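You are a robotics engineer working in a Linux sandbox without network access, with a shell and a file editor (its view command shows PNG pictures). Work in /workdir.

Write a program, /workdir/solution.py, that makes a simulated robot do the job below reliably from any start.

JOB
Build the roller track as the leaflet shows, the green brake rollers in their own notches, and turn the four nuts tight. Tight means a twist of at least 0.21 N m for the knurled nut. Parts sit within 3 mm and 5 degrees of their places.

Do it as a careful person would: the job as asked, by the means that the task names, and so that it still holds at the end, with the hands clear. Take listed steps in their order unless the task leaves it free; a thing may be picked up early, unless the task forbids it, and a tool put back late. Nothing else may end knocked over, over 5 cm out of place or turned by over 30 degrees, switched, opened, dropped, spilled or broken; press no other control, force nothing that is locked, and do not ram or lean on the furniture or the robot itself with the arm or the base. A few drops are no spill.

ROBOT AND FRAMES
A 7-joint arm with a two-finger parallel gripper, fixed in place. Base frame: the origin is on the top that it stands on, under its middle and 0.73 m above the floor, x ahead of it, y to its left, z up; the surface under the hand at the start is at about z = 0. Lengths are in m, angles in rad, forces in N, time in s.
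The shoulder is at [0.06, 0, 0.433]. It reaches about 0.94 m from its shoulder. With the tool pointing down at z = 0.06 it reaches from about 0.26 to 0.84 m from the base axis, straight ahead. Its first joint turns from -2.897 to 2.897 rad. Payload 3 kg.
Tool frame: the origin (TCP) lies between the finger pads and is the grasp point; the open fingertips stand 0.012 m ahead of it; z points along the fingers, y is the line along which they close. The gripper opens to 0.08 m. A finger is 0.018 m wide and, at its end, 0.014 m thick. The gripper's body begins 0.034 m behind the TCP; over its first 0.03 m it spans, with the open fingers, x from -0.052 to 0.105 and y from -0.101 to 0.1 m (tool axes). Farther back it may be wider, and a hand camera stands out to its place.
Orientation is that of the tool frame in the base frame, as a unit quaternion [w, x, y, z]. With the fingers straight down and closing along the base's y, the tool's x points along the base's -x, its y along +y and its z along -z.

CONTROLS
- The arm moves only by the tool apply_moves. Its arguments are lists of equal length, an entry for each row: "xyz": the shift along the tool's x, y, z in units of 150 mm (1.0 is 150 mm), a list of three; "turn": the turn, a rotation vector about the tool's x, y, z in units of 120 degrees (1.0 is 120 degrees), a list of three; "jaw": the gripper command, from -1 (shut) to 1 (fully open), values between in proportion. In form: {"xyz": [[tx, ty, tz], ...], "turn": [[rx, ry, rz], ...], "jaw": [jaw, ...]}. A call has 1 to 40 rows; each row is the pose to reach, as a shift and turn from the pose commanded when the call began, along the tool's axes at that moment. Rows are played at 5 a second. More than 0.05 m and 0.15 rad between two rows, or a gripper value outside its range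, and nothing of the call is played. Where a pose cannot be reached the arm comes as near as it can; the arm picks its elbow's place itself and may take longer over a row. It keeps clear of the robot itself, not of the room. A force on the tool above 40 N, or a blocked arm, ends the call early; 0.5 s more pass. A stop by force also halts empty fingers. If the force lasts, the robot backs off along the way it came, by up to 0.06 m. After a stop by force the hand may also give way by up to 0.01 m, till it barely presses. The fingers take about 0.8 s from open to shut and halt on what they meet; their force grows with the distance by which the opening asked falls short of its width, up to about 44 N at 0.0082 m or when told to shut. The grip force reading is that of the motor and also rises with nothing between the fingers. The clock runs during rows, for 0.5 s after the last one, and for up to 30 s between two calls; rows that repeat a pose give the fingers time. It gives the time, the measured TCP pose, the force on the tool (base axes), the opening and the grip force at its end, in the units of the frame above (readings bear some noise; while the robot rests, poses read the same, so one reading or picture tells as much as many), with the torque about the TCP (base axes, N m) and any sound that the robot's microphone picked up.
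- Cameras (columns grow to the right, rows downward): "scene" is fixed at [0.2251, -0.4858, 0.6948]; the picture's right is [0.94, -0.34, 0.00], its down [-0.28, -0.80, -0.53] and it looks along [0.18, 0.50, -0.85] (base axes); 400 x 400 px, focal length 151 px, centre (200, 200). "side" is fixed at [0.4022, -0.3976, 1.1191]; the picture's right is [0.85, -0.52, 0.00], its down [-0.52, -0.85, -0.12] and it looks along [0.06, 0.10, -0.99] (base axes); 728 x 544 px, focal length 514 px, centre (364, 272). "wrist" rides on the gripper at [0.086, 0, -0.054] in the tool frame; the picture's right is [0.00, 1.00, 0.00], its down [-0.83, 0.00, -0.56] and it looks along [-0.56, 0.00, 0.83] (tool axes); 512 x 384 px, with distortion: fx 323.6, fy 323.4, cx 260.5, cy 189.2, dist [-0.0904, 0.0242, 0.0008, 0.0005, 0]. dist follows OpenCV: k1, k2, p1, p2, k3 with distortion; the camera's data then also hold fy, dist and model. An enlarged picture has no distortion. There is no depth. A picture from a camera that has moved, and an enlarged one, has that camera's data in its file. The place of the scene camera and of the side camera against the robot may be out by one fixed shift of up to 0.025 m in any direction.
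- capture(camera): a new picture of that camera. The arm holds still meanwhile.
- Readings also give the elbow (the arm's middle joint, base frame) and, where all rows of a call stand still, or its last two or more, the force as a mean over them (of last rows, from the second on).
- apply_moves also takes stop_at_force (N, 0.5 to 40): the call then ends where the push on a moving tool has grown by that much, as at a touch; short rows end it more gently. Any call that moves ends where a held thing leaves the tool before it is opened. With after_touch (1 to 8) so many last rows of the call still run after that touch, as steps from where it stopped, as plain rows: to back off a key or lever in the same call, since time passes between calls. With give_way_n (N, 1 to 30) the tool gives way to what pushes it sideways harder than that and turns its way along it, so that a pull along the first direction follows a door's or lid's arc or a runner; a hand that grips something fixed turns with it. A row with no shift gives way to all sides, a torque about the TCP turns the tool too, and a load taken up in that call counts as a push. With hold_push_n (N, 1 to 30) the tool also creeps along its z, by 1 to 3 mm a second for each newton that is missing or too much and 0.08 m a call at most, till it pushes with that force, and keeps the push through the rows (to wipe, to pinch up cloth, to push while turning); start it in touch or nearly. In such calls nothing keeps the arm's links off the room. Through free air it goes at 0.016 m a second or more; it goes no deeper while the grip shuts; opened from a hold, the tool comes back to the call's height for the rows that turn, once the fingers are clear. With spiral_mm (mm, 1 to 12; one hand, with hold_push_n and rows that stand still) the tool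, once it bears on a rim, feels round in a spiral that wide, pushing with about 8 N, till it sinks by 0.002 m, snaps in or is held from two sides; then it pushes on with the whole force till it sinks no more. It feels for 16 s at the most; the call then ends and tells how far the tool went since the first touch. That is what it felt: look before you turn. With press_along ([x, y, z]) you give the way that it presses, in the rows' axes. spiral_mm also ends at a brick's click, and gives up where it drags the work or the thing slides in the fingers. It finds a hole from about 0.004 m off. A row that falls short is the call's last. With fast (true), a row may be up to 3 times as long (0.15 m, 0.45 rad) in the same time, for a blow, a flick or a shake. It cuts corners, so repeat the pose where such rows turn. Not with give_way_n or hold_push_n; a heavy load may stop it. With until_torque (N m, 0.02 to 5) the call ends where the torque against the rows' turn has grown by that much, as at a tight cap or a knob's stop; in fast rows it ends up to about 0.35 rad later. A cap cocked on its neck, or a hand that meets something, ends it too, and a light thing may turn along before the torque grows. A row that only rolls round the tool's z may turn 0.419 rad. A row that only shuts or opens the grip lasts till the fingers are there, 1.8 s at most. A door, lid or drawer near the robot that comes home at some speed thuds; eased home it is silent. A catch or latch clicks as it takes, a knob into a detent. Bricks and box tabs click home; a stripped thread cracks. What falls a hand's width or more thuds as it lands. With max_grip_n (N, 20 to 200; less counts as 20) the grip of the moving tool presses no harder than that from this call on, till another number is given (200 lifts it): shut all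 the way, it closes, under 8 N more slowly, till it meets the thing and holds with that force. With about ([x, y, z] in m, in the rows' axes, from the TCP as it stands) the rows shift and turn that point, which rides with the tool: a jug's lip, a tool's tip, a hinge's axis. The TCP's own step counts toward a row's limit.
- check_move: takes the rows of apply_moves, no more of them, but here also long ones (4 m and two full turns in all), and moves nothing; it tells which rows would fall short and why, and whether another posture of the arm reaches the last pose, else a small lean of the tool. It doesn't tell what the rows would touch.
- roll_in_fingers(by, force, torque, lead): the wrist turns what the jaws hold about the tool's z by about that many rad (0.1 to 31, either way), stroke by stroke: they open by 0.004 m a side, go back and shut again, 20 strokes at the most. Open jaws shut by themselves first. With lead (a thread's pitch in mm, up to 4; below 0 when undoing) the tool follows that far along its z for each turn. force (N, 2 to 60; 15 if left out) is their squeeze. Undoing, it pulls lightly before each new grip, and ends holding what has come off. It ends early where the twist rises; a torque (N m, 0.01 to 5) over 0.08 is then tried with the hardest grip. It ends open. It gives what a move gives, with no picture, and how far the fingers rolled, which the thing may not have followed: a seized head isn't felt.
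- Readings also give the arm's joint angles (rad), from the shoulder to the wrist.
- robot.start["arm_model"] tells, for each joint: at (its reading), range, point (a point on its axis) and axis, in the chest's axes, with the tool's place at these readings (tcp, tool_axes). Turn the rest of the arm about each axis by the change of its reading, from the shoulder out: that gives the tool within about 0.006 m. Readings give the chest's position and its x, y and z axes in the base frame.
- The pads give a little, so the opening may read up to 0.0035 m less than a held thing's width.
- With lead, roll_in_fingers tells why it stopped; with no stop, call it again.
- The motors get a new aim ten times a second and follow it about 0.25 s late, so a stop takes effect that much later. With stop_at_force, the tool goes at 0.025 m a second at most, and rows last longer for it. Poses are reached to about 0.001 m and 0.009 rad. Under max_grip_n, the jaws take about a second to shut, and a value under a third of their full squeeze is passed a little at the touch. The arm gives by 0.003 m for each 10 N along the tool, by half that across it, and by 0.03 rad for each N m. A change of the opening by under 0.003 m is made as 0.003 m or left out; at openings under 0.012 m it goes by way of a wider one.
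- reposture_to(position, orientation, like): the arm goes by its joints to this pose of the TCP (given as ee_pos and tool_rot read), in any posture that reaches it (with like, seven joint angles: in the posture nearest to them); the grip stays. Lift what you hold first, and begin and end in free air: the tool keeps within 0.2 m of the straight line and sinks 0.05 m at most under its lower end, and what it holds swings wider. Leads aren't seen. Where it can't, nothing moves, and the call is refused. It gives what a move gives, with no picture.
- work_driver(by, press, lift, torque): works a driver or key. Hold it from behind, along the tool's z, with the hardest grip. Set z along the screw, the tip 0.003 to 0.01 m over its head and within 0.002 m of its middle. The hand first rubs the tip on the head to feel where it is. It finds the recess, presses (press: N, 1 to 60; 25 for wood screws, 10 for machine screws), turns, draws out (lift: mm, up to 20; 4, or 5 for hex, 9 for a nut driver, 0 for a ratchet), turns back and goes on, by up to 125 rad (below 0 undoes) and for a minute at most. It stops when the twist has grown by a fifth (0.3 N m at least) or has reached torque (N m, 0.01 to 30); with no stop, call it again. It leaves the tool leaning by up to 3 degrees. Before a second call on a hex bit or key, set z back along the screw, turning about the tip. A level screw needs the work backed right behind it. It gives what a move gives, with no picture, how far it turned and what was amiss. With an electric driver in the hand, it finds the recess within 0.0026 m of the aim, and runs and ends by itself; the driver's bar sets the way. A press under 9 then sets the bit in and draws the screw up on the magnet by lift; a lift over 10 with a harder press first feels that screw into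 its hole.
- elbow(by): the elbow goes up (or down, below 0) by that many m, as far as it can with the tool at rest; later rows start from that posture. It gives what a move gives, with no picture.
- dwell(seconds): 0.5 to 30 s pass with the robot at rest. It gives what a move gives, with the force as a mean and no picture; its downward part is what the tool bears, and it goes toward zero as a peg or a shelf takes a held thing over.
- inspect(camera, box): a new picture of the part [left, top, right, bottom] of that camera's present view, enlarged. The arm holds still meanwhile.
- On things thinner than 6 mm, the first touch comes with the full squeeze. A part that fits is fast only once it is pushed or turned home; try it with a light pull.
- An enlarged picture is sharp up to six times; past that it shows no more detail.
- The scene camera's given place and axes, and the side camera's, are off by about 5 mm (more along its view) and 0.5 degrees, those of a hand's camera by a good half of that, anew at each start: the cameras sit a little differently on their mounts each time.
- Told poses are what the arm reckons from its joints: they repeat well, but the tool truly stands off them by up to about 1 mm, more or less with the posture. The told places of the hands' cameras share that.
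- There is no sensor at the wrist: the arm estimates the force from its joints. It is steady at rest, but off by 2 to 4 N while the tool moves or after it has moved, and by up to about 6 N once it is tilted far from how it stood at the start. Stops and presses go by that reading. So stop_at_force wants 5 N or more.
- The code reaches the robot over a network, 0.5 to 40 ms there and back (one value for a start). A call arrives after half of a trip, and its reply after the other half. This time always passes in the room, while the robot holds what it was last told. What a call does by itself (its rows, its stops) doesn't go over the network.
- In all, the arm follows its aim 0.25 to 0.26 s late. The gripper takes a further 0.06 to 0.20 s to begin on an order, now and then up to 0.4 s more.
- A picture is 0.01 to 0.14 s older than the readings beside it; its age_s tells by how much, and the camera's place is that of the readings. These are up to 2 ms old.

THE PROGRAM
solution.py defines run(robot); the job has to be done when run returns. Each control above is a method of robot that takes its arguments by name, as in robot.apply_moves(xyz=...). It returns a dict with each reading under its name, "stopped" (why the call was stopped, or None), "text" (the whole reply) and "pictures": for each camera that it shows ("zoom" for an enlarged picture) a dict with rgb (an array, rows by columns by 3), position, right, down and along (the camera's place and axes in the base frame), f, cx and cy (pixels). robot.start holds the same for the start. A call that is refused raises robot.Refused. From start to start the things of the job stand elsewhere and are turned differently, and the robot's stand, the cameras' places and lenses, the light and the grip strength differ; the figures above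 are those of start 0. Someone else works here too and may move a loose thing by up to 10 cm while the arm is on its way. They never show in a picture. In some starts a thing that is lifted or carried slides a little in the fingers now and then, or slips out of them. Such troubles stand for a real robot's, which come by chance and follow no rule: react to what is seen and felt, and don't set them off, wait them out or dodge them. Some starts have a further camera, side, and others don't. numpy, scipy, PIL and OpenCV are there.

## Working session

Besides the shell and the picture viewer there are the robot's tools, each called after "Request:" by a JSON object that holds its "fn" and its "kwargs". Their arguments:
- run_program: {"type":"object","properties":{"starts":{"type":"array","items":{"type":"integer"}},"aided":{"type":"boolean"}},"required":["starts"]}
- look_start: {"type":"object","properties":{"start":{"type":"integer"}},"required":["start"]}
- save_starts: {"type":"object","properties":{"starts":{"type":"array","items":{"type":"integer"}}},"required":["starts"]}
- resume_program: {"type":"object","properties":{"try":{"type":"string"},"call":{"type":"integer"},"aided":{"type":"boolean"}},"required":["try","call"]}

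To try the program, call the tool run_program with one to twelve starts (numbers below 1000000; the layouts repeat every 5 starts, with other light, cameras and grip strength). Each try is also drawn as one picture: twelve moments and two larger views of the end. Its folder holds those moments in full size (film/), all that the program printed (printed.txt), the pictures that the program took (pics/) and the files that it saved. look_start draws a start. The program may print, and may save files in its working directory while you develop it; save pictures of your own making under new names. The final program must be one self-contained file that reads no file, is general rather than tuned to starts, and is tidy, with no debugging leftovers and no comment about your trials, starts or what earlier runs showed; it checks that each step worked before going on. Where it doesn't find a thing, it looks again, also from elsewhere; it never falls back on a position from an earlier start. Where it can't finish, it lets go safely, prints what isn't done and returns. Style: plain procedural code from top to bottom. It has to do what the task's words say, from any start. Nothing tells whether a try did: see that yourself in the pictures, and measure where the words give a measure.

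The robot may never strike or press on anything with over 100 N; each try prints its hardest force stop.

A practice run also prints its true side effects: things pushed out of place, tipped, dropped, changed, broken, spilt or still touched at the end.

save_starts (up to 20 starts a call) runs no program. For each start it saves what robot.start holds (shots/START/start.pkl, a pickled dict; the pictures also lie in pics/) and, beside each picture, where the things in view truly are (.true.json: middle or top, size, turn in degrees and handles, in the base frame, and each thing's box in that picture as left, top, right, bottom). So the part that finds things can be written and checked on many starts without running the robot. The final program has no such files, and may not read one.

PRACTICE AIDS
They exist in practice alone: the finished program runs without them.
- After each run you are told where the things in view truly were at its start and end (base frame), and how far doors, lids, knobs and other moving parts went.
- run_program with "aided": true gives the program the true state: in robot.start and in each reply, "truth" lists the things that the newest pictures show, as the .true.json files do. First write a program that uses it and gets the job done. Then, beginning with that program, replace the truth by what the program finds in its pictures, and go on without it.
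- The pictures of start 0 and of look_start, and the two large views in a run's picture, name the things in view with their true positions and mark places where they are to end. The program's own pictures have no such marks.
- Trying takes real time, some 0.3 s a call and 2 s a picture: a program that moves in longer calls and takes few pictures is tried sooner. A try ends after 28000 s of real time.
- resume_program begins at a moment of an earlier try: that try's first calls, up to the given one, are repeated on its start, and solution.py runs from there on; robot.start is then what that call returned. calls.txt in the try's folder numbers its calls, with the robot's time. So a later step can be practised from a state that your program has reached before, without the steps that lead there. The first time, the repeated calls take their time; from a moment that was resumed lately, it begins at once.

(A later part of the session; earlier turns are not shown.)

```bash
cd /workdir; cat build.sh; awk 'length>120' dev/p?_*.py | head; wc -l dev/p?_*.py; cat dev/p1_geo.py
```

```text
#!/bin/bash
# build.sh [dbg [trial.py [statefile]]]
cd /workdir
cat dev/p1_geo.py dev/p2_see.py dev/p3_move.py dev/p4_job.py > solution.py
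if [ "$1" = dbg ]; then cat dev/dbg.py >> solution.py
  [ -n "$2" ] && cat "$2" >> solution.py
  [ -n "$3" ] && echo "STATE = '$(base64 -w0 $3)'" >> solution.py
fi
python3 -m pyflakes solution.py 2>/dev/null | head; python3 -c "import ast;ast.parse(open('solution.py').read())"
  239 dev/p1_geo.py
  557 dev/p2_see.py
  182 dev/p3_move.py
  604 dev/p4_job.py
 1582 total
"""Builds the roller track of the leaflet: rollers and end stop, then the rails, then the nuts.

Things are found by fitting simple solid models to the edges in the hand camera's pictures.
Poses are 4 x 4 matrices in the base frame; lengths are in m and angles in rad.
"""
import contextlib
import itertools

import cv2
import numpy as np
from scipy.spatial.transform import Rotation

inv = np.linalg.inv
norm = np.linalg.norm
QUARTER = np.pi / 2


# ---------------------------------------------------------------- geometry

def pose(place=(0, 0, 0), turn=(0, 0, 0)):
    T = np.eye(4)
    T[:3, :3] = cv2.Rodrigues(np.array(turn, float))[0]
    T[:3, 3] = place
    return T


def level(place, yaw=0.0):
    return pose(place, (0, 0, yaw))


def raised(T, height):
    return pose((0, 0, height)) @ T


def backed(tool, by):
    return tool @ pose((0, 0, -by))


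def apply(T, points):
    return np.asarray(points, float) @ T[:3, :3].T + T[:3, 3]


def difference(A, B):
    """The shift and the turn that lead from A to B, in A's axes."""
    D = inv(A) @ B
    return D[:3, 3], Rotation.from_matrix(D[:3, :3]).as_rotvec()


def distance(A, B):
    return norm(A[:3, 3] - B[:3, 3])


def heading(T):
    return np.arctan2(T[1, 0], T[0, 0])


def between(a, b):
    """The pose midway between two points, with its x toward the second."""
    x, y, z = b - a
    return level((a + b) / 2, np.arctan2(y, x)) @ pose(turn=(0, -np.arctan2(z, np.hypot(x, y)), 0))


def both_ways(*amounts):
    return [0] + [sign * amount for amount in amounts for sign in (1, -1)]


def box(x, y, z, bevel=0.0):
    """The corners of a box with the given extents."""
    corners = np.array(list(itertools.product(x, y, z)), float)
    if not bevel:
        return corners
    inward = np.sign(corners.mean(0) - corners) * bevel
    return np.vstack([corners + inward * keep for keep in 1 - np.eye(3)])


def drum(rings, axis):
    """The corners of a round solid, given as (radius, place along the axis) pairs."""
    a = np.linspace(0, 2 * np.pi, 48, endpoint=False)
    corners = [np.c_[r * np.cos(a), r * np.sin(a), np.full(len(a), at)] for r, at in rings]
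    return np.roll(np.vstack(corners), axis + 1, axis=1)


def dots(solids, spacing):
    """Points spread through these boxes."""
    points = []
    for solid in solids:
        axes = [np.linspace(a, b, 2 + int((b - a) / spacing)) for a, b in zip(solid.min(0), solid.max(0))]
        points.append(np.array(list(itertools.product(*axes))))
    return np.vstack(points)


def blocks(T, solids, is_round=False, margin=0.0):
    """Solids as obstacles, boxes or else cylinders along x: for each, the way into its axes and half its size."""
    way = inv(T)
    return [(pose(-(s.min(0) + s.max(0)) / 2) @ way, np.ptp(s, axis=0) / 2 + margin, is_round) for s in solids]


def among(obstacles, points):
    """These points in the axes of each obstacle, with the obstacles' half sizes and whether they are round."""
    way, half, is_round = (np.array(column) for column in zip(*obstacles))
    return points @ way[:, :3, :3].transpose(0, 2, 1) + way[:, None, :3, 3], half[:, None], is_round


def gaps(points, obstacles):
    """The distance from each obstacle to each of these points; below zero inside it."""
    local, half, is_round = among(obstacles, points)
    out = np.abs(local) - half
    out[is_round, :, 1] = norm(local[is_round, :, 1:], axis=2) - half[is_round, :, 1]
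    out[is_round, :, 2] = -1
    return norm(np.maximum(out, 0), axis=2) + np.minimum(out.max(2), 0)


def clearance(points, obstacles):
    return gaps(points, obstacles).min()


def near(T, obstacles, within):
    return list(itertools.compress(obstacles, gaps(T[None, :3, 3], obstacles)[:, 0] < within)) if obstacles else []


def hidden(eye, points, obstacles):
    """Tells which points lie behind an obstacle."""
    local, half, is_round = among(obstacles, np.vstack([eye, points]))
    start = local[:, :1]
    ray = local[:, 1:] - start + 1e-12
    a, b = (-half - start) / ray, (half - start) / ray
    enter = np.maximum(np.minimum(a, b).max(2), 0)
    leave = np.minimum(np.maximum(a, b).min(2), 1 - 0.002 / norm(ray, axis=2))
    start, ray = start[..., 1:], ray[..., 1:]
    nearest = start + ray * np.clip(-(start * ray).sum(2) / (ray * ray).sum(2), enter, leave)[..., None]
    return ((enter < leave) & (~is_round[:, None] | (norm(nearest, axis=2) < half[..., 1]))).any(0)


# ---------------------------------------------------------------- the kit

SIDES = (-1, 1)
DARK = (-0.35, -0.35, -0.35)
WALL_TOP = 0.045
STUD_TOP = 0.0752
STUDS = list(itertools.product((-0.186, 0.186), (-0.081, 0.081)))
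NOTCHES = 0.1337 - 0.04187 * np.arange(8)  # counted from the end stop's slot
SLOT = 0.1637
THREAD = 0.007  # how far a nut runs down its stud
PITCH = 0.001
TIGHT = 0.21
SWING = 0.9  # how far the hand may turn either way over a stud, with the leaflet behind it

# A part's origin is its middle; x runs along it and z is up. The fingers close along its y.
#   tint:    weighs the logarithms of red, green and blue so that it outscores its surroundings
#   marks:   dark discs on it (holes, bearings), each with the way it faces
#   nest:    the piece of tray or holder that stands round it
#   rest:    the height of its middle as it is laid out
#   heights: the heights at which its ends may lie after a fall, and lies: the ways it may then be turned
#   rise:    where it is held, above its middle
#   entry:   how deep it goes into its seat, and drop: from how high above that it may be let go
#   play, stray, slide: how far a guess at its pose may be out: as laid out, after a fall, in the fingers
#   blur:    the least slide in the fingers that the camera can tell
FRAME = dict(
    name='frame', colour='blue', tint=(-1, 0, 1), size=(0.43, 0.19), marks=[],
    solids=[box((-0.2, 0.2), (s * 0.07, s * 0.0918), (0, WALL_TOP), 0.0003) for s in SIDES]
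    + [box(x, (-0.075, 0.075), (0, 0.012), 0.0003) for x in ((-0.2, -0.176), (-0.022, 0.002), (0.176, 0.2))]
    + [box((s * 0.185, s * 0.222), (-0.0122, 0.0122), (0, 0.004), 0.0003) for s in SIDES])

STEEL = dict(
    name='steel roller', colour='grey', tint=None, size=(0.162, 0.026),
    solids=[drum([(r, s * x) for s in SIDES for r, x in ((0.013, 0.0635), (0.0115, 0.0665))], 0),
            drum([(r, s * x) for s in SIDES for r, x in ((0.004, 0.08), (0.003, 0.081))], 0)],
    marks=[(drum([(0.011, s * 0.0665)], 0), (s, 0, 0)) for s in SIDES],
    nest=[box((s * 0.07, s * 0.089), (-0.023, 0.023), (-0.026, 0.004)) for s in SIDES]
    + [box((-0.07, 0.07), (-0.019, 0.019), (-0.026, -0.02))],
    rest=0.026, heights=(0.012, 0.036, 0.06), lies=[pose()], rise=0.004, entry=0.013, drop=0.005,
    play=(0.02, 0.02, 0.0045, 0, 0.025, 0.2), stray=(0.02, 0.02, 0.015, 0, 0.15, 0.2),
    slide=(0.005, 0.002, 0.005, 0, 0.1, 0.015), blur=0.0035)

GREEN = dict(STEEL, name='green roller', colour='green')

STOP = dict(
    name='end stop', colour='red', tint=(1, -1, 0), size=(0.163, 0.0075), marks=[],
    solids=[box((-0.0676, 0.0676), (-0.00375, 0.00375), (-0.033, 0.033), 0.0004),
            box((-0.0815, 0.0815), (-0.00375, 0.00375), (-0.033, -0.0036), 0.0004)],
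    nest=[box((-0.055, 0.055), (-0.016, 0.016), (-0.038, -0.013))],
    rest=0.038, heights=(0.01, 0.035, 0.06),
    lies=[pose(turn=(roll, 0, 0)) for roll in both_ways(0.5, 1, QUARTER, 2.1)], rise=0.026, entry=0.03, drop=0.015,
    play=(0.02, 0.02, 0.0015, 0.05, 0.01, 0.2), stray=(0.02, 0.02, 0.015, 0.25, 0.15, 0.2),
    slide=(0.005, 0.001, 0.005, 0, 0.1, 0.01), blur=0.003)

RAIL = dict(
    name='rail', colour='yellow', tint=(1, 0, -1), size=(0.4, 0.02), nest=[],
    solids=[box((-0.2, 0.2), (-0.01, 0.01), (-0.009, 0.009), 0.0005)],
    marks=[(drum([(0.0036, 0.009)], 2) + (s * 0.186, 0, 0), (0, 0, 1)) for s in SIDES],
    rest=0.009, heights=(0.009, 0.032, 0.056, 0.08, 0.105), lies=[pose()],
    rise=0.0085, entry=0.0305, drop=0.004,
    play=(0.03, 0.02, 0.0006, 0, 0.0015, 0.2), stray=(0.03, 0.02, 0.015, 0.03, 0.1, 0.2),
    slide=(0, 0.001, 0.005, 0, 0.1, 0.01), blur=0.0)

NUT = dict(
    name='nut', colour='yellow', tint=(1, 0, -1), size=(0.028, 0.028), nest=[],
    solids=[drum([(0.0125, -0.0041), (0.0131, -0.0033), (0.0131, 0.0075), (0.0124, 0.0087)], 2),
            drum([(0.0091, -0.0083), (0.0091, 0)], 2)],
    marks=[(drum([(0.0033, 0.0087)], 2), (0, 0, 1)), (drum([(0.0033, -0.0083)], 2), (0, 0, -1))],
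    rest=0.0087, heights=(0.011, 0.033, 0.055),
    lies=[pose(), pose(turn=(0, np.pi, 0))]
    + [level((0, 0, 0), k * np.pi / 4) @ pose(turn=(0, QUARTER, 0)) for k in range(8)],
    rise=0.007, entry=0.006, drop=0.003,
    play=(0.02, 0.02, 0.0006, 0, 0, 0), stray=(0.01, 0.01, 0.01, 0.25, 0.25, 0),
    slide=(0.001, 0.001, 0.004, 0, 0.025, 0), blur=0.002)

BENCH_TOP = blocks(pose(), [box((-2, 2), (-2, 2), (-1, 0))])

# The robot: its shoulder and its stand, and its hand and wrist in the tool's axes.
SHOULDER = np.array([0.06, 0, 0.433])
STAND = blocks(pose(), [box((-0.21, 0.15), (-0.115, 0.115), (0, 0.1)),
                        box((-0.22, 0.159), (-0.124, 0.124), (0.06, 0.105))])
CAMERA = pose((0.086, 0, -0.054), (0, -0.597, 0))
LENS_IN_CAMERA_AXES = np.array([0, -0.0408, -0.093])
HAND = np.vstack([dots([box((-0.021, 0.021), (-0.101, 0.101), (-0.06, -0.034)),
                        box((-0.031, 0.031), (-0.101, 0.101), (-0.1, -0.06)),
                        box((-0.052, -0.02), (-0.017, 0.017), (-0.09, -0.041))], 0.012),
                  apply(CAMERA, dots([box((-0.0125, 0.0125), (-0.012, 0.012), (-0.025, 0))], 0.008))])
WRIST = drum([(radius, -0.172) for radius in (0.1, 0.12, 0.14)], 2)  # its underside, with x toward the shoulder
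WRIST = WRIST[WRIST[:, 0] > -0.03]
DOWN = np.diag([-1.0, 1.0, -1.0, 1.0])
YAWS = (-1.85, 1.9)  # the ways the hand can face all over the bench, given its last joint's range


def finger_solids(opening):
    half = opening / 2
    return ([box((-0.009, 0.009), (s * half, s * (half + 0.014)), (-0.01, 0.012)) for s in SIDES]
            + [box((-0.011, 0.011), (s * (half + 0.002), s * (half + y)), (-0.034, z))
               for s in SIDES for y, z in ((0.02, -0.008), (0.028, -0.016))])


def is_roller(part):
    return part is STEEL or part is GREEN


# What the robot knows at present: its last readings, the cameras' corrections, the things seen.
now = dict(jaw=1.0, mount=np.eye(4), white={}, held=None, loose=[], placed=[], nests=[], missed=[], faults=[])
```

```bash
cd /workdir; cat dev/p2_see.py
```

```text
# ---------------------------------------------------------------- seeing

def as_view(shot, camera):
    u, _, vt = np.linalg.svd(np.c_[shot['right'], shot['down'], shot['along']])
    told = np.eye(4)
    told[:3, :3] = u @ vt
    told[:3, 3] = shot['position']
    if camera == 'wrist':
        told[:3, 3] = now['tool'][:3, 3] + told[:3, :3] @ LENS_IN_CAMERA_AXES
    rgb = cv2.GaussianBlur(shot['rgb'].astype(np.float32), (0, 0), 0.6)
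    burnt = np.clip((rgb - 245) / 8, 0, 1)  # the more of a picture is burnt out, the brighter that truly is
    tone = np.log(cv2.GaussianBlur(rgb, (0, 0), 0.6) + 3) + 0.35 * burnt.mean() * burnt
    white = now['white'].setdefault(camera, np.median(tone.reshape(-1, 3), 0))
    fingers = blocks(now['tool'], finger_solids(now['width']), margin=0.002)
    return dict(rgb=rgb, tone=tone - white, told=told, camera=told @ now['mount'] if camera == 'wrist' else told,
                f=shot['f'], centre=np.array([shot['cx'], shot['cy']]) - 0.5, fingers=fingers)


def look(robot, camera='wrist', window=None):
    """An undistorted picture of the camera's whole view, or of a window of it."""
    height, width = now['shapes'][camera]
    reply = robot.inspect(camera=camera, box=window or [0, 0, width, height])
    return as_view(reply['pictures']['zoom'], camera)


def look_closer(robot, view, uv):
    """An enlarged picture round these pixels of a whole view of the hand camera."""
    height, width = now['shapes']['wrist']
    size = np.array([width, height])
    half = size / 2 * np.clip(1.5 * (np.ptp(uv, axis=0) / size).max(), 1 / 6, 1)
    middle = view['centre'] + 1.04 * ((uv.min(0) + uv.max(0)) / 2 - view['centre'])
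    middle = np.clip(middle, half, size - half)
    return look(robot, window=[int(v) for v in (*(middle - half), *(middle + half))])


def pixels(view, in_camera):
    return view['f'] * in_camera[..., :2] / in_camera[..., 2:] + view['centre']


def project(view, points):
    return pixels(view, apply(inv(view['camera']), points))


def on_plane(view, uv, height):
    """Where the lines of sight through these pixels meet a level plane."""
    rays = np.c_[(uv - view['centre']) / view['f'], np.ones(len(uv))] @ view['camera'][:3, :3].T
    eye = view['camera'][:3, 3]
    return eye + rays * ((height - eye[2]) / np.minimum(rays[:, 2], -1e-3))[:, None]


def sample(image, uv, mode=cv2.INTER_LINEAR):
    uv = uv.astype(np.float32)
    return cv2.remap(image, uv[..., 0], uv[..., 1], mode, borderMode=cv2.BORDER_REPLICATE)


def coloured(tone, colour):
    red, blue = tone[..., 0] - tone[..., 1], tone[..., 2] - tone[..., 1]
    if colour == 'blue':
        return (blue - red > 0.4) & (blue > 0.15)
    if colour == 'yellow':
        return (blue < -0.62) & (red > -0.04) & (red < 0.6)
    if colour == 'red':
        return (red > 0.7) & (blue > -0.4)
    if colour == 'green':
        return (red < -0.4) & (blue < -0.1)
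    return (np.abs(red) < 0.17) & (np.abs(blue) < 0.2)


def silhouette(view, to_camera, solid):
    """The corners of a convex solid's outline, in its own axes and in the picture."""
    depth = apply(to_camera, solid)[:, 2] - 0.015
    front = depth > 0
    if not front.any():
        return None
    if not front.all():
        a, b = solid[front][:, None], solid[~front][None]
        share = depth[front][:, None] / (depth[front][:, None] - depth[~front][None])
        solid = np.vstack([solid[front], (a + (b - a) * share[..., None]).reshape(-1, 3)])
    uv = pixels(view, apply(to_camera, solid))
    order = cv2.convexHull(uv.astype(np.float32), returnPoints=False)[:, 0]
    return solid[order], uv[order]


def cover(view, T, solids):
    """The pixels that these solids fill."""
    mask = np.zeros(view['rgb'].shape[:2], np.uint8)
    for solid in solids:
        hull = silhouette(view, inv(view['camera']) @ T, solid)
        if hull is not None:
            cv2.fillConvexPoly(mask, np.round(hull[1] * 8).astype(np.int32), 1, shift=3)
    return mask


def outline(view, T, solid):
    """Points evenly spread on a solid's outline: in its axes, in the picture, and the way outward."""
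    to_camera = inv(view['camera']) @ T
    hull = silhouette(view, to_camera, solid)
    if hull is None:
        return np.zeros((0, 3)), np.zeros((0, 2)), np.zeros((0, 2))
    corners, uv = (np.vstack([h, h[:1]]) for h in hull)
    depth = apply(to_camera, corners)[:, 2]
    run = np.r_[0, np.cumsum(norm(np.diff(uv, axis=0), axis=1))]
    spacing = np.clip(run[-1] / 30, 2, 5)
    at = np.arange(spacing / 2, run[-1], spacing)
    k = np.searchsorted(run, at) - 1
    t = (at - run[k]) / (run[k + 1] - run[k])
    t = t * depth[k] / (t * depth[k] + (1 - t) * depth[k + 1])
    points = corners[k] + (corners[k + 1] - corners[k]) * t[:, None]
    along = uv[k + 1] - uv[k]
    along /= norm(along, axis=1, keepdims=True)
    return points, pixels(view, apply(to_camera, points)), along[:, ::-1] * (1, -1)


def nearest_edges(view, uv, outward, tint, reach):
    """Searches across an outline for a step in colour; gives its offset and whether there is one."""
    steps = np.arange(-reach - 5, reach + 6)
    line = uv[:, None] + outward[:, None] * steps[None, :, None]
    along = outward[:, None, ::-1] * (1, -1)
    profile = np.mean([sample(view['rgb'], line + along * by) for by in (-1.5, 0, 1.5)], 0)
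    tone = np.log(profile + 6)
    step = (tone[:, 3:-7] + tone[:, 4:-6] - tone[:, 6:-4] - tone[:, 7:-3]) / 2
    if tint is None:
        slope = (tone[:, :-10] - tone[:, 3:-7] + tone[:, 7:-3] - tone[:, 10:]) / 2
        shade = np.maximum(np.abs(step.mean(2)) - np.abs(slope.mean(2)), 0)
        strength = np.minimum(0.7 * shade, 0.3) + 1.6 * norm(step - step.mean(2, keepdims=True), axis=2)
    else:
        strength = step @ np.array(tint, float)
    best = np.argmax(strength * (1 - 0.4 * (steps[5:-5] / reach) ** 2), 1)
    rows = np.arange(len(best))
    window = profile[rows[:, None], best[:, None] + np.arange(11)]
    inner, outer = window[:, 1:3].mean(1), window[:, 8:10].mean(1)
    inside = np.einsum('nkc,nc->n', window[:, 3:8] - outer[:, None], inner - outer)
    inside = inside / (((inner - outer) ** 2).sum(1) + 1e-6) - 2.5
    found = strength[rows, best] > (0.07 if tint is None else 0.15)
    return steps[5:-5][best] + np.where(np.abs(inside) < 1.5, inside, 0), found


def edges(view, part, T, reach, obstacles):
    """Pairs the points of a part's outline that should show with the edges found near them."""
    eye = apply(inv(T), view['camera'][:3, 3])
    height, width = view['rgb'].shape[:2]
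    filled = cover(view, T, part['solids'])
    marks = [mark for mark, facing in part['marks'] if (eye - mark[0]) @ facing > 0.2 * norm(eye - mark[0])]
    pairs = [(np.zeros((0, 3)), np.zeros((0, 2)), np.zeros((0, 2)), np.zeros(0, bool))]
    for solid, is_mark in [(s, False) for s in part['solids']] + [(m, True) for m in marks]:
        points, uv, outward = outline(view, T, solid)
        shown = (uv > 6).all(1) & (uv < (width - 7, height - 7)).all(1)
        shown &= ~hidden(view['camera'][:3, 3], apply(T, points), view['fingers'] + obstacles)
        if shown.any() and not is_mark:
            along = outward[:, ::-1] * (1, -1)
            beside = np.stack([uv + outward * a + along * b for a in (2.5, 5) for b in (-2, 0, 2)], 1)
            shown &= ~sample(filled, beside, cv2.INTER_NEAREST).any(1)
        if shown.any():
            points, uv, outward = points[shown], uv[shown], outward[shown]
            offset, found = nearest_edges(view, uv, outward, DARK if is_mark else part['tint'], reach)
            pairs.append((points, uv + outward * offset[:, None], outward, found))
    return [np.concatenate(column) for column in zip(*pairs)]


def misfit(view, T, pairs):
    points, uv, outward, found = pairs
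    return np.where(found, ((project(view, apply(T, points)) - uv) * outward).sum(1), 1e3)


def solve(residuals, x, play, scales):
    """Robust least squares over several views; play tells how far from zero each unknown may lie."""
    free = np.flatnonzero(play)
    prior = 1 / np.asarray(play, float)[free] ** 2
    scale = np.concatenate([np.full(len(r), s) for r, s in zip(residuals(x), scales)])
    x = x.copy()
    for _ in range(4):
        r = np.concatenate(residuals(x))
        J = np.stack([np.concatenate(residuals(x + 1e-6 * np.eye(len(x))[k])) - r for k in free], 1) / 1e-6
        weight = 0.25 / (1 + (r / scale) ** 2) ** 2
        x[free] -= np.linalg.solve(J.T @ (J * weight[:, None]) + np.diag(prior), J.T @ (weight * r) + prior * x[free])
    return x


def fit(views, part, guess, play, obstacles=(), slack=0.015):
    """The pose near the guess at which a part's outline lies on the edges, and how well it does.

    Besides the pose, each view may show the part a little too thick or thin. The agreement is the
    share of the outline that is matched, with the part's ends counting double.
    """
    x = np.zeros(6 + len(views))
    scales = [view['f'] / distance(guess, view['camera']) for view in views]
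    for share in (1, 0.6, 0.3, 0, 0):
        reaches = [int(np.clip(share * slack * scale, 3, 40)) for scale in scales]
        T = guess @ pose(x[:3], x[3:6])
        pairs = [edges(view, part, T, reach, list(obstacles)) for view, reach in zip(views, reaches)]
        if np.median([found.sum() for *_, found in pairs]) < 12:
            return guess, 0.0

        def residuals(x):
            T = guess @ pose(x[:3], x[3:6])
            return [misfit(v, T, p) + swell for v, p, swell in zip(views, pairs, x[6:])]

        x = solve(residuals, x, list(play) + [0.5] * len(views), [reach / 2 for reach in reaches])
    agreement = []
    for r, (points, *_), scale in zip(residuals(x), pairs, scales):
        matched = np.abs(r) < max(1.2, 0.0006 * scale)
        at_end = np.abs(points[:, 0]) > 0.39 * part['size'][0]
        shares = [matched[some].mean() for some, least in ((at_end, 8), (at_end | ~at_end, 0)) if some.sum() > least]
        agreement.append(np.mean(shares or 0))
    return guess @ pose(x[:3], x[3:6]), np.mean(agreement)


def calibrate(views, frame):
    """Finds the hand camera's true mounting together with the frame's pose."""
    play = [0.02, 0.02, 0, 0, 0, 0.1] + [0.004] * 3 + [0.006] * 3 + [0.5]
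    x = np.zeros(13)
    for reach in (16, 10, 6, 4, 3):
        pairs = [edges(view, FRAME, frame @ pose(x[:3], x[3:6]), reach, []) for view in views]

        def residuals(x):
            T, mount = frame @ pose(x[:3], x[3:6]), pose(x[6:9], x[9:12])
            return [misfit(dict(v, camera=v['told'] @ mount), T, p) + x[12] for v, p in zip(views, pairs)]

        x = solve(residuals, x, play, [reach / 2] * len(views))
        now['mount'] = pose(x[6:9], x[9:12])
        for view in views:
            view['camera'] = view['told'] @ now['mount']
    return frame @ pose(x[:3], x[3:6]), np.mean(np.abs(np.concatenate(residuals(x))) < 1.2)


def blobs(mask, least):
    """The outlines of a mask's patches, as pixels."""
    contours, _ = cv2.findContours(mask.astype(np.uint8), cv2.RETR_EXTERNAL, cv2.CHAIN_APPROX_NONE)
    return [c[:, 0].astype(float) for c in contours if cv2.contourArea(c) >= least]


def guesses_by_colour(view, part, masked, height):
    """The ends of the patches that have a part's colour and about its size."""
    mask = cv2.morphologyEx((coloured(view['tone'], part['colour']) & ~masked).astype(np.uint8),
                            cv2.MORPH_CLOSE, np.ones((3, 3), np.uint8))
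    length, width = part['size']
    found = []
    for uv in blobs(mask, 25):
        middle, sides, angle = cv2.minAreaRect(on_plane(view, uv, height)[:, :2].astype(np.float32))
        T = level((*middle, height), np.radians(angle) + (QUARTER if sides[0] < sides[1] else 0))
        short, long = sorted(sides)
        if 0.5 * length < long < 1.3 * length + 0.02 and 0.5 * width < short < width + 0.45 * length + 0.01:
            found.append(apply(T, [(s * long / 2, 0, 0) for s in SIDES]))
    return found


def from_above(view, part, masked, height, cell):
    """The picture as a map of a level plane: its points, their tones, which show and which have a part's colour."""
    steps = np.arange(-160, 161) * cell
    grid = np.dstack([*np.meshgrid(steps, steps), np.zeros((len(steps), len(steps)))])
    grid += on_plane(view, view['centre'][None], height)[0]
    in_camera = apply(inv(view['camera']), grid)
    in_camera[..., 2] = np.maximum(in_camera[..., 2], 1e-3)
    uv = pixels(view, in_camera)
    shown = (uv > 0).all(2) & (uv < view['rgb'].shape[1::-1]).all(2)
    tone = sample(view['tone'], uv)
    own = coloured(tone, part['colour']) & shown & (sample(masked.astype(np.uint8), uv, cv2.INTER_NEAREST) == 0)
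    return grid, tone, shown, own


def fullest_line(points):
    """A pose whose x axis runs through the most of these level points."""
    lines = [level(points.mean(0), yaw) for yaw in np.radians(np.arange(0, 180, 2))]
    offsets = np.arange(-1, 1, 0.002)
    counts = [np.histogram(apply(inv(T), points)[:, 1], offsets - 0.001)[0] for T in lines]
    counts = np.array([np.convolve(count, np.hanning(19), 'same') for count in counts])
    line, offset = np.unravel_index(counts.argmax(), counts.shape)
    return lines[line] @ pose((0, offsets[offset], 0))


def guesses_by_strips(view, part, masked, height):
    """The ends of what may be rails: unbroken strips of their colour, also measured off from either end."""
    grid, _, _, own = from_above(view, part, masked, height, 0.003)
    points, length = grid[own], part['size'][0]
    unused = np.ones(len(points), bool)
    found = []
    for _ in range(5):
        if unused.sum() < 200:
            break
        T = fullest_line(points[unused])
        for _ in range(3):
            along, across, _ = apply(inv(T), points).T
            strip = np.argsort(along)[np.abs(across[np.argsort(along)]) < 0.018]
            pieces = np.split(strip, np.flatnonzero(np.diff(along[strip]) > 0.007) + 1)
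            strip = max(pieces, key=lambda piece: unused[piece].sum())
            dx, dy, x, y = cv2.fitLine(points[strip, :2], cv2.DIST_L2, 0, 0.001, 0.001).ravel()
            T = level((x, y, height), np.arctan2(dy, dx))
        unused[strip] = False
        first, last = np.percentile(apply(inv(T), points[strip])[:, 0], (0.2, 99.8))
        if last - first > 0.3 * length:
            spans = (first, last), (first, first + length), (last - length, last)
            found += [apply(T, [(x, 0, 0) for x in span]) for span in spans]
    return found


def guesses_by_edges(view, part, masked, height):
    """The ends of what may be rollers: pairs of parallel edges with the right colour between them."""
    grid, tone, shown, own = from_above(view, part, masked, height, 0.0015)
    n = len(grid)
    tone = tone - 0.6 * tone.mean(2, keepdims=True)
    gx, gy = (cv2.Sobel(tone, cv2.CV_32F, *axis) / 4 * shown[..., None] for axis in ((1, 0), (0, 1)))
    xx, xy, yy = (gx * gx).sum(2), (gx * gy).sum(2), (gy * gy).sum(2)
    best, best_yaw = np.zeros((n, n), np.float32), np.zeros((n, n))
    for degrees in range(0, 180, 3):
        c, s = np.cos(np.radians(degrees)), np.sin(np.radians(degrees))
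        along = np.sqrt(np.abs(c * c * xx + 2 * c * s * xy + s * s * yy))
        across = np.sqrt(np.abs(s * s * xx - 2 * c * s * xy + c * c * yy))
        maps = np.dstack([np.clip(across - 2 * along, 0, 0.1) * 10, np.clip(along, 0, 0.15) / 0.15, own])
        turn = cv2.getRotationMatrix2D((n // 2, n // 2), degrees, 1)
        side, end, body = cv2.split(cv2.warpAffine(maps.astype(np.float32), turn, (n, n)))
        side = cv2.dilate(cv2.blur(side, (75, 1)), np.ones((3, 1), np.uint8))
        tips = cv2.dilate(cv2.blur(end, (1, 13)), np.ones((1, 9), np.uint8))
        score = np.minimum(np.roll(side, 9, 0), np.roll(side, -9, 0)) * cv2.blur(body, (81, 11)) ** 2
        score *= (0.3 + (np.roll(tips, 44, 1) + np.roll(tips, -44, 1)) / 2) * (1 - cv2.blur(end, (75, 9)))
        score = cv2.warpAffine(score, turn, (n, n), flags=cv2.WARP_INVERSE_MAP | cv2.INTER_LINEAR)
        best_yaw[score > best] = np.radians(degrees)
        best = np.maximum(best, score)
    found = []
    while best.max() > 0.1 and len(found) < 16:
        at = np.unravel_index(best.argmax(), best.shape)
        T = level(grid[at], best_yaw[at])
        best[(np.abs(apply(inv(T), grid)[..., :2]) < (0.09, 0.014)).all(2)] = 0
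        eye = apply(inv(T), view['camera'][:3, 3])
        parallax = 0.011 * eye[0] / norm(eye[1:])  # the side that shows is nearer than the axis
        found.append(ends(part, T @ pose((parallax, 0, 0))))
    return found


def guesses(view, part, height, known):
    """The ends of all that may be a part of this kind at about this height, but for the known things."""
    masked = cover(view, now['tool'], finger_solids(now['width']))
    for kind, T in known:
        if kind['colour'] == part['colour'] and not is_roller(kind):
            masked |= cover(view, T, kind['solids'])
    masked = cv2.dilate(masked, np.ones((5, 5), np.uint8)) > 0
    finder = guesses_by_edges if is_roller(part) else guesses_by_strips if part is RAIL else guesses_by_colour
    found = finder(view, part, masked, height)
    return [guess for guess in found if not coincides(view, part, between(*guess), known, 0.008)]


def coincides(view, part, T, things, within):
    """Tells whether a part at this pose would show where one of these things of its shape does."""
    uv = project(view, ends(part, T))
    return any(kind['size'] == part['size'] and overlap(part, between(*on_plane(view, uv, U[2, 3])), U, within)
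               for kind, U in things)


def lies(view, part, guess):
    """The poses, at any height and slant, in which a part would show where the guess does."""
    for heights in itertools.product(part['heights'], repeat=2):
        if np.ptp(heights) < 0.4 * part['size'][0]:
            T = between(*on_plane(view, project(view, guess), np.array(heights)))
            yield from (T @ lie for lie in part['lies'])


def bench():
    """Axes on the bench under the frame's middle: x along the frame, y toward the leaflet behind it."""
    return level((*now['frame'][:2, 3], 0), now['ahead'] - QUARTER)


def on_bench(along, back, height=0.0):
    return apply(bench(), (along, back, height))


def leaflet():
    """The room that is left to the leaflet, which leans back."""
    return blocks(bench() @ pose((0, 0.125, 0), (-0.49, 0, 0)), [box((-0.33, 0.33), (0, 0.2), (0, 0.31))])


def obstacles(part=None, T=None):
    """All that is known to stand on the bench, but for this loose part."""
    things = now['placed'] + [(kind, U) for kind, U in now['loose'] if kind is not part or not overlap(part, T, U)]
    studs = [box((x - 0.004, x + 0.004), (y - 0.004, y + 0.004), (0, STUD_TOP)) for x, y in STUDS]
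    found = blocks(now['frame'], FRAME['solids'] + studs) + leaflet()
    for kind, U in things:
        found += blocks(U, kind['solids'], is_roller(kind))
    for kind, U in now['nests'] + now['loose']:
        found += nest_round(kind, U)
    return found


def nest_round(part, T):
    return blocks(level((*T[:2, 3], part['rest']), heading(T)), part['nest']) if at_rest(part, T) else []


def at_rest(part, T, within=0.0045):
    """Tells whether a part lies level, at the height at which it was laid out."""
    return abs(T[2, 3] - part['rest']) < within and abs(T[2, 0]) < 0.04 and T[2, 2] > 0.99


def gleam(view, T):
    """How much brighter than both of its flanks the brightest line along a roller is."""
    eye = apply(inv(T), view['camera'][:3, 3])
    across = np.array([0, -eye[2], eye[1]]) / norm(eye[1:])
    axis = np.linspace(-0.055, 0.055, 23)[:, None, None] * (1, 0, 0)
    points = axis + np.linspace(-0.0115, 0.0115, 13)[:, None] * across
    profile = np.median(sample(view['tone'], project(view, apply(T, points))).mean(2), 0)
    peak = profile.argmax()
    return profile[peak] - max(profile[:peak + 1].min(), profile[peak:].min())


def painted(view, part, T):
    """The share of a part's place in the picture that has its colour."""
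    inside = cover(view, T, part['solids']) > 0
    return (coloured(view['tone'], part['colour']) & inside).sum() / (inside.sum() + 1)


def supported(part, T):
    """The pose shifted up and aside till the part is out of the bench and the things that it lies on."""
    around = obstacles(part, T) + BENCH_TOP
    core = np.linspace(-0.3, 0.3, 9)[:, None] * (part['size'][0], 0, 0)
    nudges = [pose(apply(level((0, 0, 0), heading(T)), (0, aside, 0.0007))) for aside in both_ways(0.001)]
    for _ in range(20):
        if clearance(apply(T, core), around) < np.ptp(part['solids'][0], axis=0).min() / 2 - 0.0015:
            T = max((nudge @ T for nudge in nudges), key=lambda U: clearance(apply(U, core), around))
    return T


def believable(views, part, T):
    """Tells that a part at this pose is inside nothing else, that most of it shows, and that it has its finish."""
    around = obstacles(part, T)
    if distance(supported(part, T), T) > 0.008 or T[2, 3] > 0.1:
        return False
    if not any(gleam(view, T) > 0.22 if part is STEEL else painted(view, part, T) > 0.4 for view in views):
        return False
    return any(len(edges(view, part, T, 3, around)[0]) > 0.55 * len(edges(view, part, T, 3, [])[0]) for view in views)


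def best_fits(views, part, starts, play, least, known):
    """Fits a part from all these starts; gives the different poses that agree well enough, the best first.

    A nut's outline also fits it upside down at a slight tilt, so a tilt counts against a nut's pose.
    """
    def doubt(fitted):
        T, agreement = fitted
        return (np.arccos(np.clip(np.abs(T[2, :3]).max(), 0.99, 1)) if part is NUT else 0) - agreement

    slack = 0.015 if part is STOP else 0.008
    fits = [fit(views, part, T, play, obstacles(part, T) + nest_round(part, T), slack) for T in starts]
    found = []
    for T, agreement in sorted(fits, key=doubt):
        taken = known + [(part, U) for U in found]
        if agreement > least and not all(coincides(view, part, T, taken, 0.014) for view in views):
            found += [T] if believable(views, part, T) else []
    return found


def detect(view, part):
    """The poses of the parts of a kind that lie as they were laid out."""
    starts = [between(*guess) for guess in guesses(view, part, part['rest'], now['placed'])]
    return best_fits([view], part, starts, part['play'], 0.5, now['placed'])


def detect_astray(views, part, hint, within, least):
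    """The poses of the parts of a kind, not known as yet, that lie anyhow near a hint."""
    known = now['placed'] + now['loose']
    starts = [T for view in views for guess in guesses(view, part, hint[2, 3], known)
              if distance(between(*guess), hint) < within for T in lies(view, part, guess)]
    found = best_fits(views, part, starts, part['stray'], least, known)
    if part is NUT:  # from above it looks much the same either way up, so both ways get a close start
        starts = found + [level(T[:3, 3]) @ lie for T in found for lie in part['lies']]
        found = best_fits(views, part, starts, part['stray'], least, known)
    return [supported(part, T) for T in found]


def in_sight(view, points):
    """Tells whether all these points are in the picture and clear of the fingers."""
    height, width = view['rgb'].shape[:2]
    uv = project(view, points)
    inside = (uv > 8).all() and (uv < (width - 8, height - 8)).all()
    ahead = (apply(inv(view['camera']), points)[:, 2] > 0).all()
    return inside and ahead and not hidden(view['camera'][:3, 3], points, view['fingers']).any()


def ends(part, T):
    return apply(T, [(s * part['size'][0] / 2, 0, 0) for s in SIDES])


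def loose(part):
    return [T for kind, T in now['loose'] if kind is part]


def forget(part, T):
    now['loose'] = [(kind, U) for kind, U in now['loose'] if kind is not part or not overlap(part, T, U)]


def take_stock(view, parts):
    """Brings the list of loose parts up to date with what a picture shows."""
    for part in parts:
        found = detect(view, part)
        whole = [T for T in found if in_sight(view, ends(part, T))]
        for T in whole:
            forget(part, T)
        cut = [T for T in found if part is not NUT and not any(overlap(part, T, U) for U in whole + loose(part))]
        now['loose'] += [(part, T) for T in whole + cut]
    for T in loose(STEEL):  # the strip of tray beside a green roller can pass for a steel one
        if any(overlap(STEEL, T, U, 0.03) for U in loose(GREEN)):
            forget(STEEL, T)


def overlap(part, A, B, within=0.018):
    """Tells whether two sightings of a kind of part are of the same one."""
    along, across, _ = np.abs(difference(level(A[:3, 3], heading(A)), B)[0])
    parallel = part is NUT or abs(np.sin(heading(A) - heading(B))) < 0.35
    return parallel and across < within and along < max(within, part['size'][0] / 2)


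# ---------------------------------------------------------------- the leaflet

def read_drawing(view):
    """The green rollers' notches, if the picture's middle shows the track drawn from above."""
    tone = view['tone']
    masks = {colour: coloured(tone, colour) for colour in ('yellow', 'green', 'blue')}
    masks['red'] = (tone[..., 0] - tone[..., 1] > 0.5) & (tone[..., 2] - tone[..., 1] > -0.35)
    ink = cv2.dilate(np.any(list(masks.values()), axis=0).astype(np.uint8), np.ones((9, 9), np.uint8))
    middle = np.array(ink.shape[::-1]) / 2
    patches = [uv for uv in blobs(ink, 5000) if cv2.pointPolygonTest(uv.astype(np.float32), tuple(middle), False) > 0]
    if not patches:
        return None
    drawing = cv2.fillPoly(np.zeros_like(ink), [patches[0].astype(np.int32)], 1) > 0
    rails, reds, greens = (sorted(blobs(masks[c] & drawing, 60), key=len)[::-1] for c in ('yellow', 'red', 'green'))
    if len(rails) < 2 or not reds or len(greens) < 2:
        return None
    hull = cv2.convexHull(np.vstack(rails).astype(np.float32))[:, 0]
    rectangle = cv2.boxPoints(cv2.minAreaRect(hull))
    corners = np.array([hull[np.argmin(norm(hull - corner, axis=1))] for corner in rectangle])
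    if norm(corners[0] - corners[1]) < norm(corners[1] - corners[2]):
        corners = np.roll(corners, 1, axis=0)
    true_corners = np.float32([(-0.2, -0.091), (0.2, -0.091), (0.2, 0.091), (-0.2, 0.091)])
    plan = cv2.getPerspectiveTransform(corners, true_corners)
    red, *greens = (cv2.perspectiveTransform(uv[None], plan)[0] for uv in reds[:1] + greens[:2])
    places = np.array([(uv.min(0) + uv.max(0)) / 2 for uv in [red] + greens])
    places[:, 0] *= np.sign(places[0, 0])
    notches = [int(np.argmin(np.abs(NOTCHES - x))) for x in places[1:, 0]]
    errors = places - [(x, 0) for x in (SLOT, *NOTCHES[notches])]
    square = all(np.ptp(uv[:, 0]) < 0.036 and np.ptp(uv[:, 1]) > 0.11 for uv in greens)
    return sorted(notches) if square and np.abs(errors).max() < 0.009 and notches[0] != notches[1] else None


def ink(view):
    """The pixels that are clearly coloured, with the gaps between near ones closed."""
    tone = view['tone']
    strong = (np.ptp(tone, axis=2) > 0.33).astype(np.uint8)
    size = int(view['f'] / 80) | 1
    return cv2.morphologyEx(strong, cv2.MORPH_CLOSE, np.ones((size, size), np.uint8))


def drawings(view):
    """The outlines of the patches of print that may show the track, the most nearly oblong first."""
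    found = []
    for uv in blobs(ink(view), 600):
        hull = cv2.convexHull(uv.astype(np.float32))
        short, long = sorted(cv2.minAreaRect(hull)[1])
        if 1.5 < long / short < 4 and long < 200:
            found.append((cv2.contourArea(hull) / (short * long), uv))
    return [uv for _, uv in sorted(found, key=lambda pair: -pair[0])]
```

```bash
cd /workdir; cat dev/p3_move.py
```

```text
# ---------------------------------------------------------------- moving

def note(reply):
    w, x, y, z = reply['tool_rot']
    now['tool'] = pose(reply['ee_pos'], Rotation.from_quat([x, y, z, w]).as_rotvec())
    now['width'], now['reply'] = reply['width'], reply
    return reply


def hand(place, yaw, tilt=0.0):
    """The tool pointing down, its camera facing along yaw; tilt turns the camera further down."""
    return level(place, yaw) @ pose(turn=(0, tilt, 0)) @ DOWN


def facing(tool):
    return heading(tool @ DOWN)


def viewpoint(target, away, yaw, tilt=0.0):
    """The tool pose from which the camera has a target in the middle of its picture."""
    return hand(target - apply(hand((0, 0, 0), yaw, tilt) @ CAMERA, (0, 0, away)), yaw, tilt)


def from_wrist(tool):
    """How far the shoulder lies from the wrist joint: across the tool's axis, and back along it."""
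    x, y, z = apply(inv(tool), SHOULDER)
    return np.hypot(x, y) - 0.088, -z - 0.207


def span(tool):
    """The distance from the shoulder to the wrist; the elbow's range allows 0.213 to 0.72."""
    return np.hypot(*from_wrist(tool))


def strain(tool):
    """Grows as a pose, or the way down to it, nears the ends of the elbow's and the wrist's ranges."""
    bend = np.arctan2(*from_wrist(tool))
    return 20 * max(0.0, 0.232 - span(backed(tool, 0.035))) + 8 * max(0.0, 0.76 - bend)


def within_reach(tool):
    """The pose moved out or in, till the arm is neither folded nor stretched and the hand is off its base."""
    outward = (tool[:3, 3] - SHOULDER) * (1, 1, 0)
    outward /= norm(outward)
    for _ in range(100):
        if 0.228 < span(tool) < 0.705 and norm(apply(tool, HAND)[:, :2], axis=1).min() > 0.145:
            break
        tool = pose(outward * (0.003 if span(tool) < 0.6 else -0.003)) @ tool
    return tool


def rows_through(start, stations, step):
    rows = []
    for station in stations:
        shift, turn = difference(start, station)
        count = max(1, int(np.ceil(max(norm(shift) / step, norm(turn) / 0.135))))
        rows += [start @ pose(shift * k / count, turn * k / count) for k in range(1, count + 1)]
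        start = station
    return rows


def as_rows(start, rows):
    steps = [difference(start, row) for row in rows]
    return dict(xyz=[(shift / 0.15).tolist() for shift, _ in steps],
                turn=[(turn / np.radians(120)).tolist() for _, turn in steps], jaw=[now['jaw']] * len(rows))


def move(robot, *stations, step=0.04, **options):
    """Moves the tool on straight lines through these poses; tells why it stopped, if it did."""
    start = now['tool']
    rows = rows_through(start, stations, step)
    while rows:
        reply = note(robot.apply_moves(**as_rows(start, rows[:40]), **options))
        if reply['stopped']:
            break
        start, rows = rows[:40][-1], rows[40:]
    return reply['stopped']


def settle(robot, goal):
    """Corrects the tool's pose till it is as near to the goal as the arm can aim."""
    for attempt in range(5):
        shift, turn = difference(now['tool'], goal)
        ease = 1 + attempt / 8
        if norm(shift[:2]) < 0.0006 * ease and abs(shift[2]) < 0.0012 and np.abs(turn).max() < 0.005 * ease:
            break
        if move(robot, now['tool'] @ pose(shift, turn * (np.abs(turn) > 0.004)), step=0.02):
            return False
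    return distance(now['tool'], goal) < 0.003


def clear_height():
    """The tool's height at which the fingers and what they hold pass over the work."""
    part = now['held'] and now['held']['part']
    below = part['rise'] - part['solids'][0][:, 2].min() if part else 0.012
    return 0.095 + below


def over(tool):
    return raised(tool, max(0.0, clear_height() - tool[2, 3]))


def route(goal):
    """Up, across and down to the goal, round the places and the turns that the arm cannot reach."""
    stations = [over(now['tool']), over(goal), goal]
    yaws = [facing(station) for station in stations[:2]]
    if np.ptp(yaws) > 2.5:
        stations.insert(1, hand((now['tool'][:3, 3] + goal[:3, 3]) / 2, np.mean(yaws)))
        stations[1] = over(stations[1])
    return [within_reach(row) for row in rows_through(now['tool'], stations, 0.035)[:-1]] + [goal]


def travel(robot, goal):
    """Goes over the work to a pose; if the arm's posture bars the way, backs away from its base first."""
    carrying = now['held'] is not None
    for _ in range(3):
        unflip(robot)
        move(robot, *route(goal))
        shift, turn = difference(now['tool'], goal)
        if norm(shift) < 0.006 and norm(turn) < 0.04:
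            return True
        if carrying and not holding():
            return False
        outward = (now['tool'][:3, 3] - SHOULDER) * (1, 1, 0)
        move(robot, within_reach(over(pose(outward * (0.4 / norm(outward) - 1) / 2) @ now['tool'])))
        untwist(robot)
    return False


def reposture(robot, like):
    reply = now['reply']
    with contextlib.suppress(robot.Refused):
        note(robot.reposture_to(position=reply['ee_pos'], orientation=reply['tool_rot'], like=like))


def untwist(robot):
    """With the upper arm near upright the first and third joints can wind against each other; this unwinds them."""
    first, second, third, *others = now['reply']['joint angles']
    if abs(second) < 0.35 and abs(third) > 0.35:
        reposture(robot, [first + third, second * np.cos(third), 0, *others])


def unflip(robot):
    """A tilted hand can swing the wrist over, which shortens the reach; this swings it back, in open air."""
    *_, fifth, sixth, _ = now['reply']['joint angles']
    if abs(fifth) > 2 and sixth < 0:
        move(robot, *route(hand(on_bench(-0.15, -0.15, 0.2), now['ahead'] - QUARTER)))
        first, second, third, fourth, fifth, sixth, seventh = now['reply']['joint angles']
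        reposture(robot, [first + third, second, 0, fourth, 0, abs(sixth), seventh + fifth])


def reachable(robot, *stations):
    rows = route(stations[0])
    rows = rows[:-3][::1 + len(rows) // 30] + rows[-3:] + list(stations[1:])
    return 'short' not in robot.check_move(**as_rows(now['tool'], rows))['text']


def jaw_for(opening):
    return float(np.clip(opening / 0.04 - 1, -1, 1))


def jaws(robot, opening):
    if jaw_for(opening) != now['jaw']:
        now['jaw'] = jaw_for(opening)
        move(robot, now['tool'])


def holding():
    """Tells from the opening whether the fingers still have the part."""
    part = now['held'] and now['held']['part']
    return bool(part) and -0.004 < now['width'] - part['size'][1] < (0.062 if part is STOP else 0.003)


def lower(robot, height, step=0.001):
    """Lowers the tool gently till it touches or has reached a height."""
    return move(robot, raised(now['tool'], height - now['tool'][2, 3]), step=step, stop_at_force=9)


def pressing_down(force):
    return dict(hold_push_n=force, press_along=(-now['tool'][2, :3]).tolist())
```

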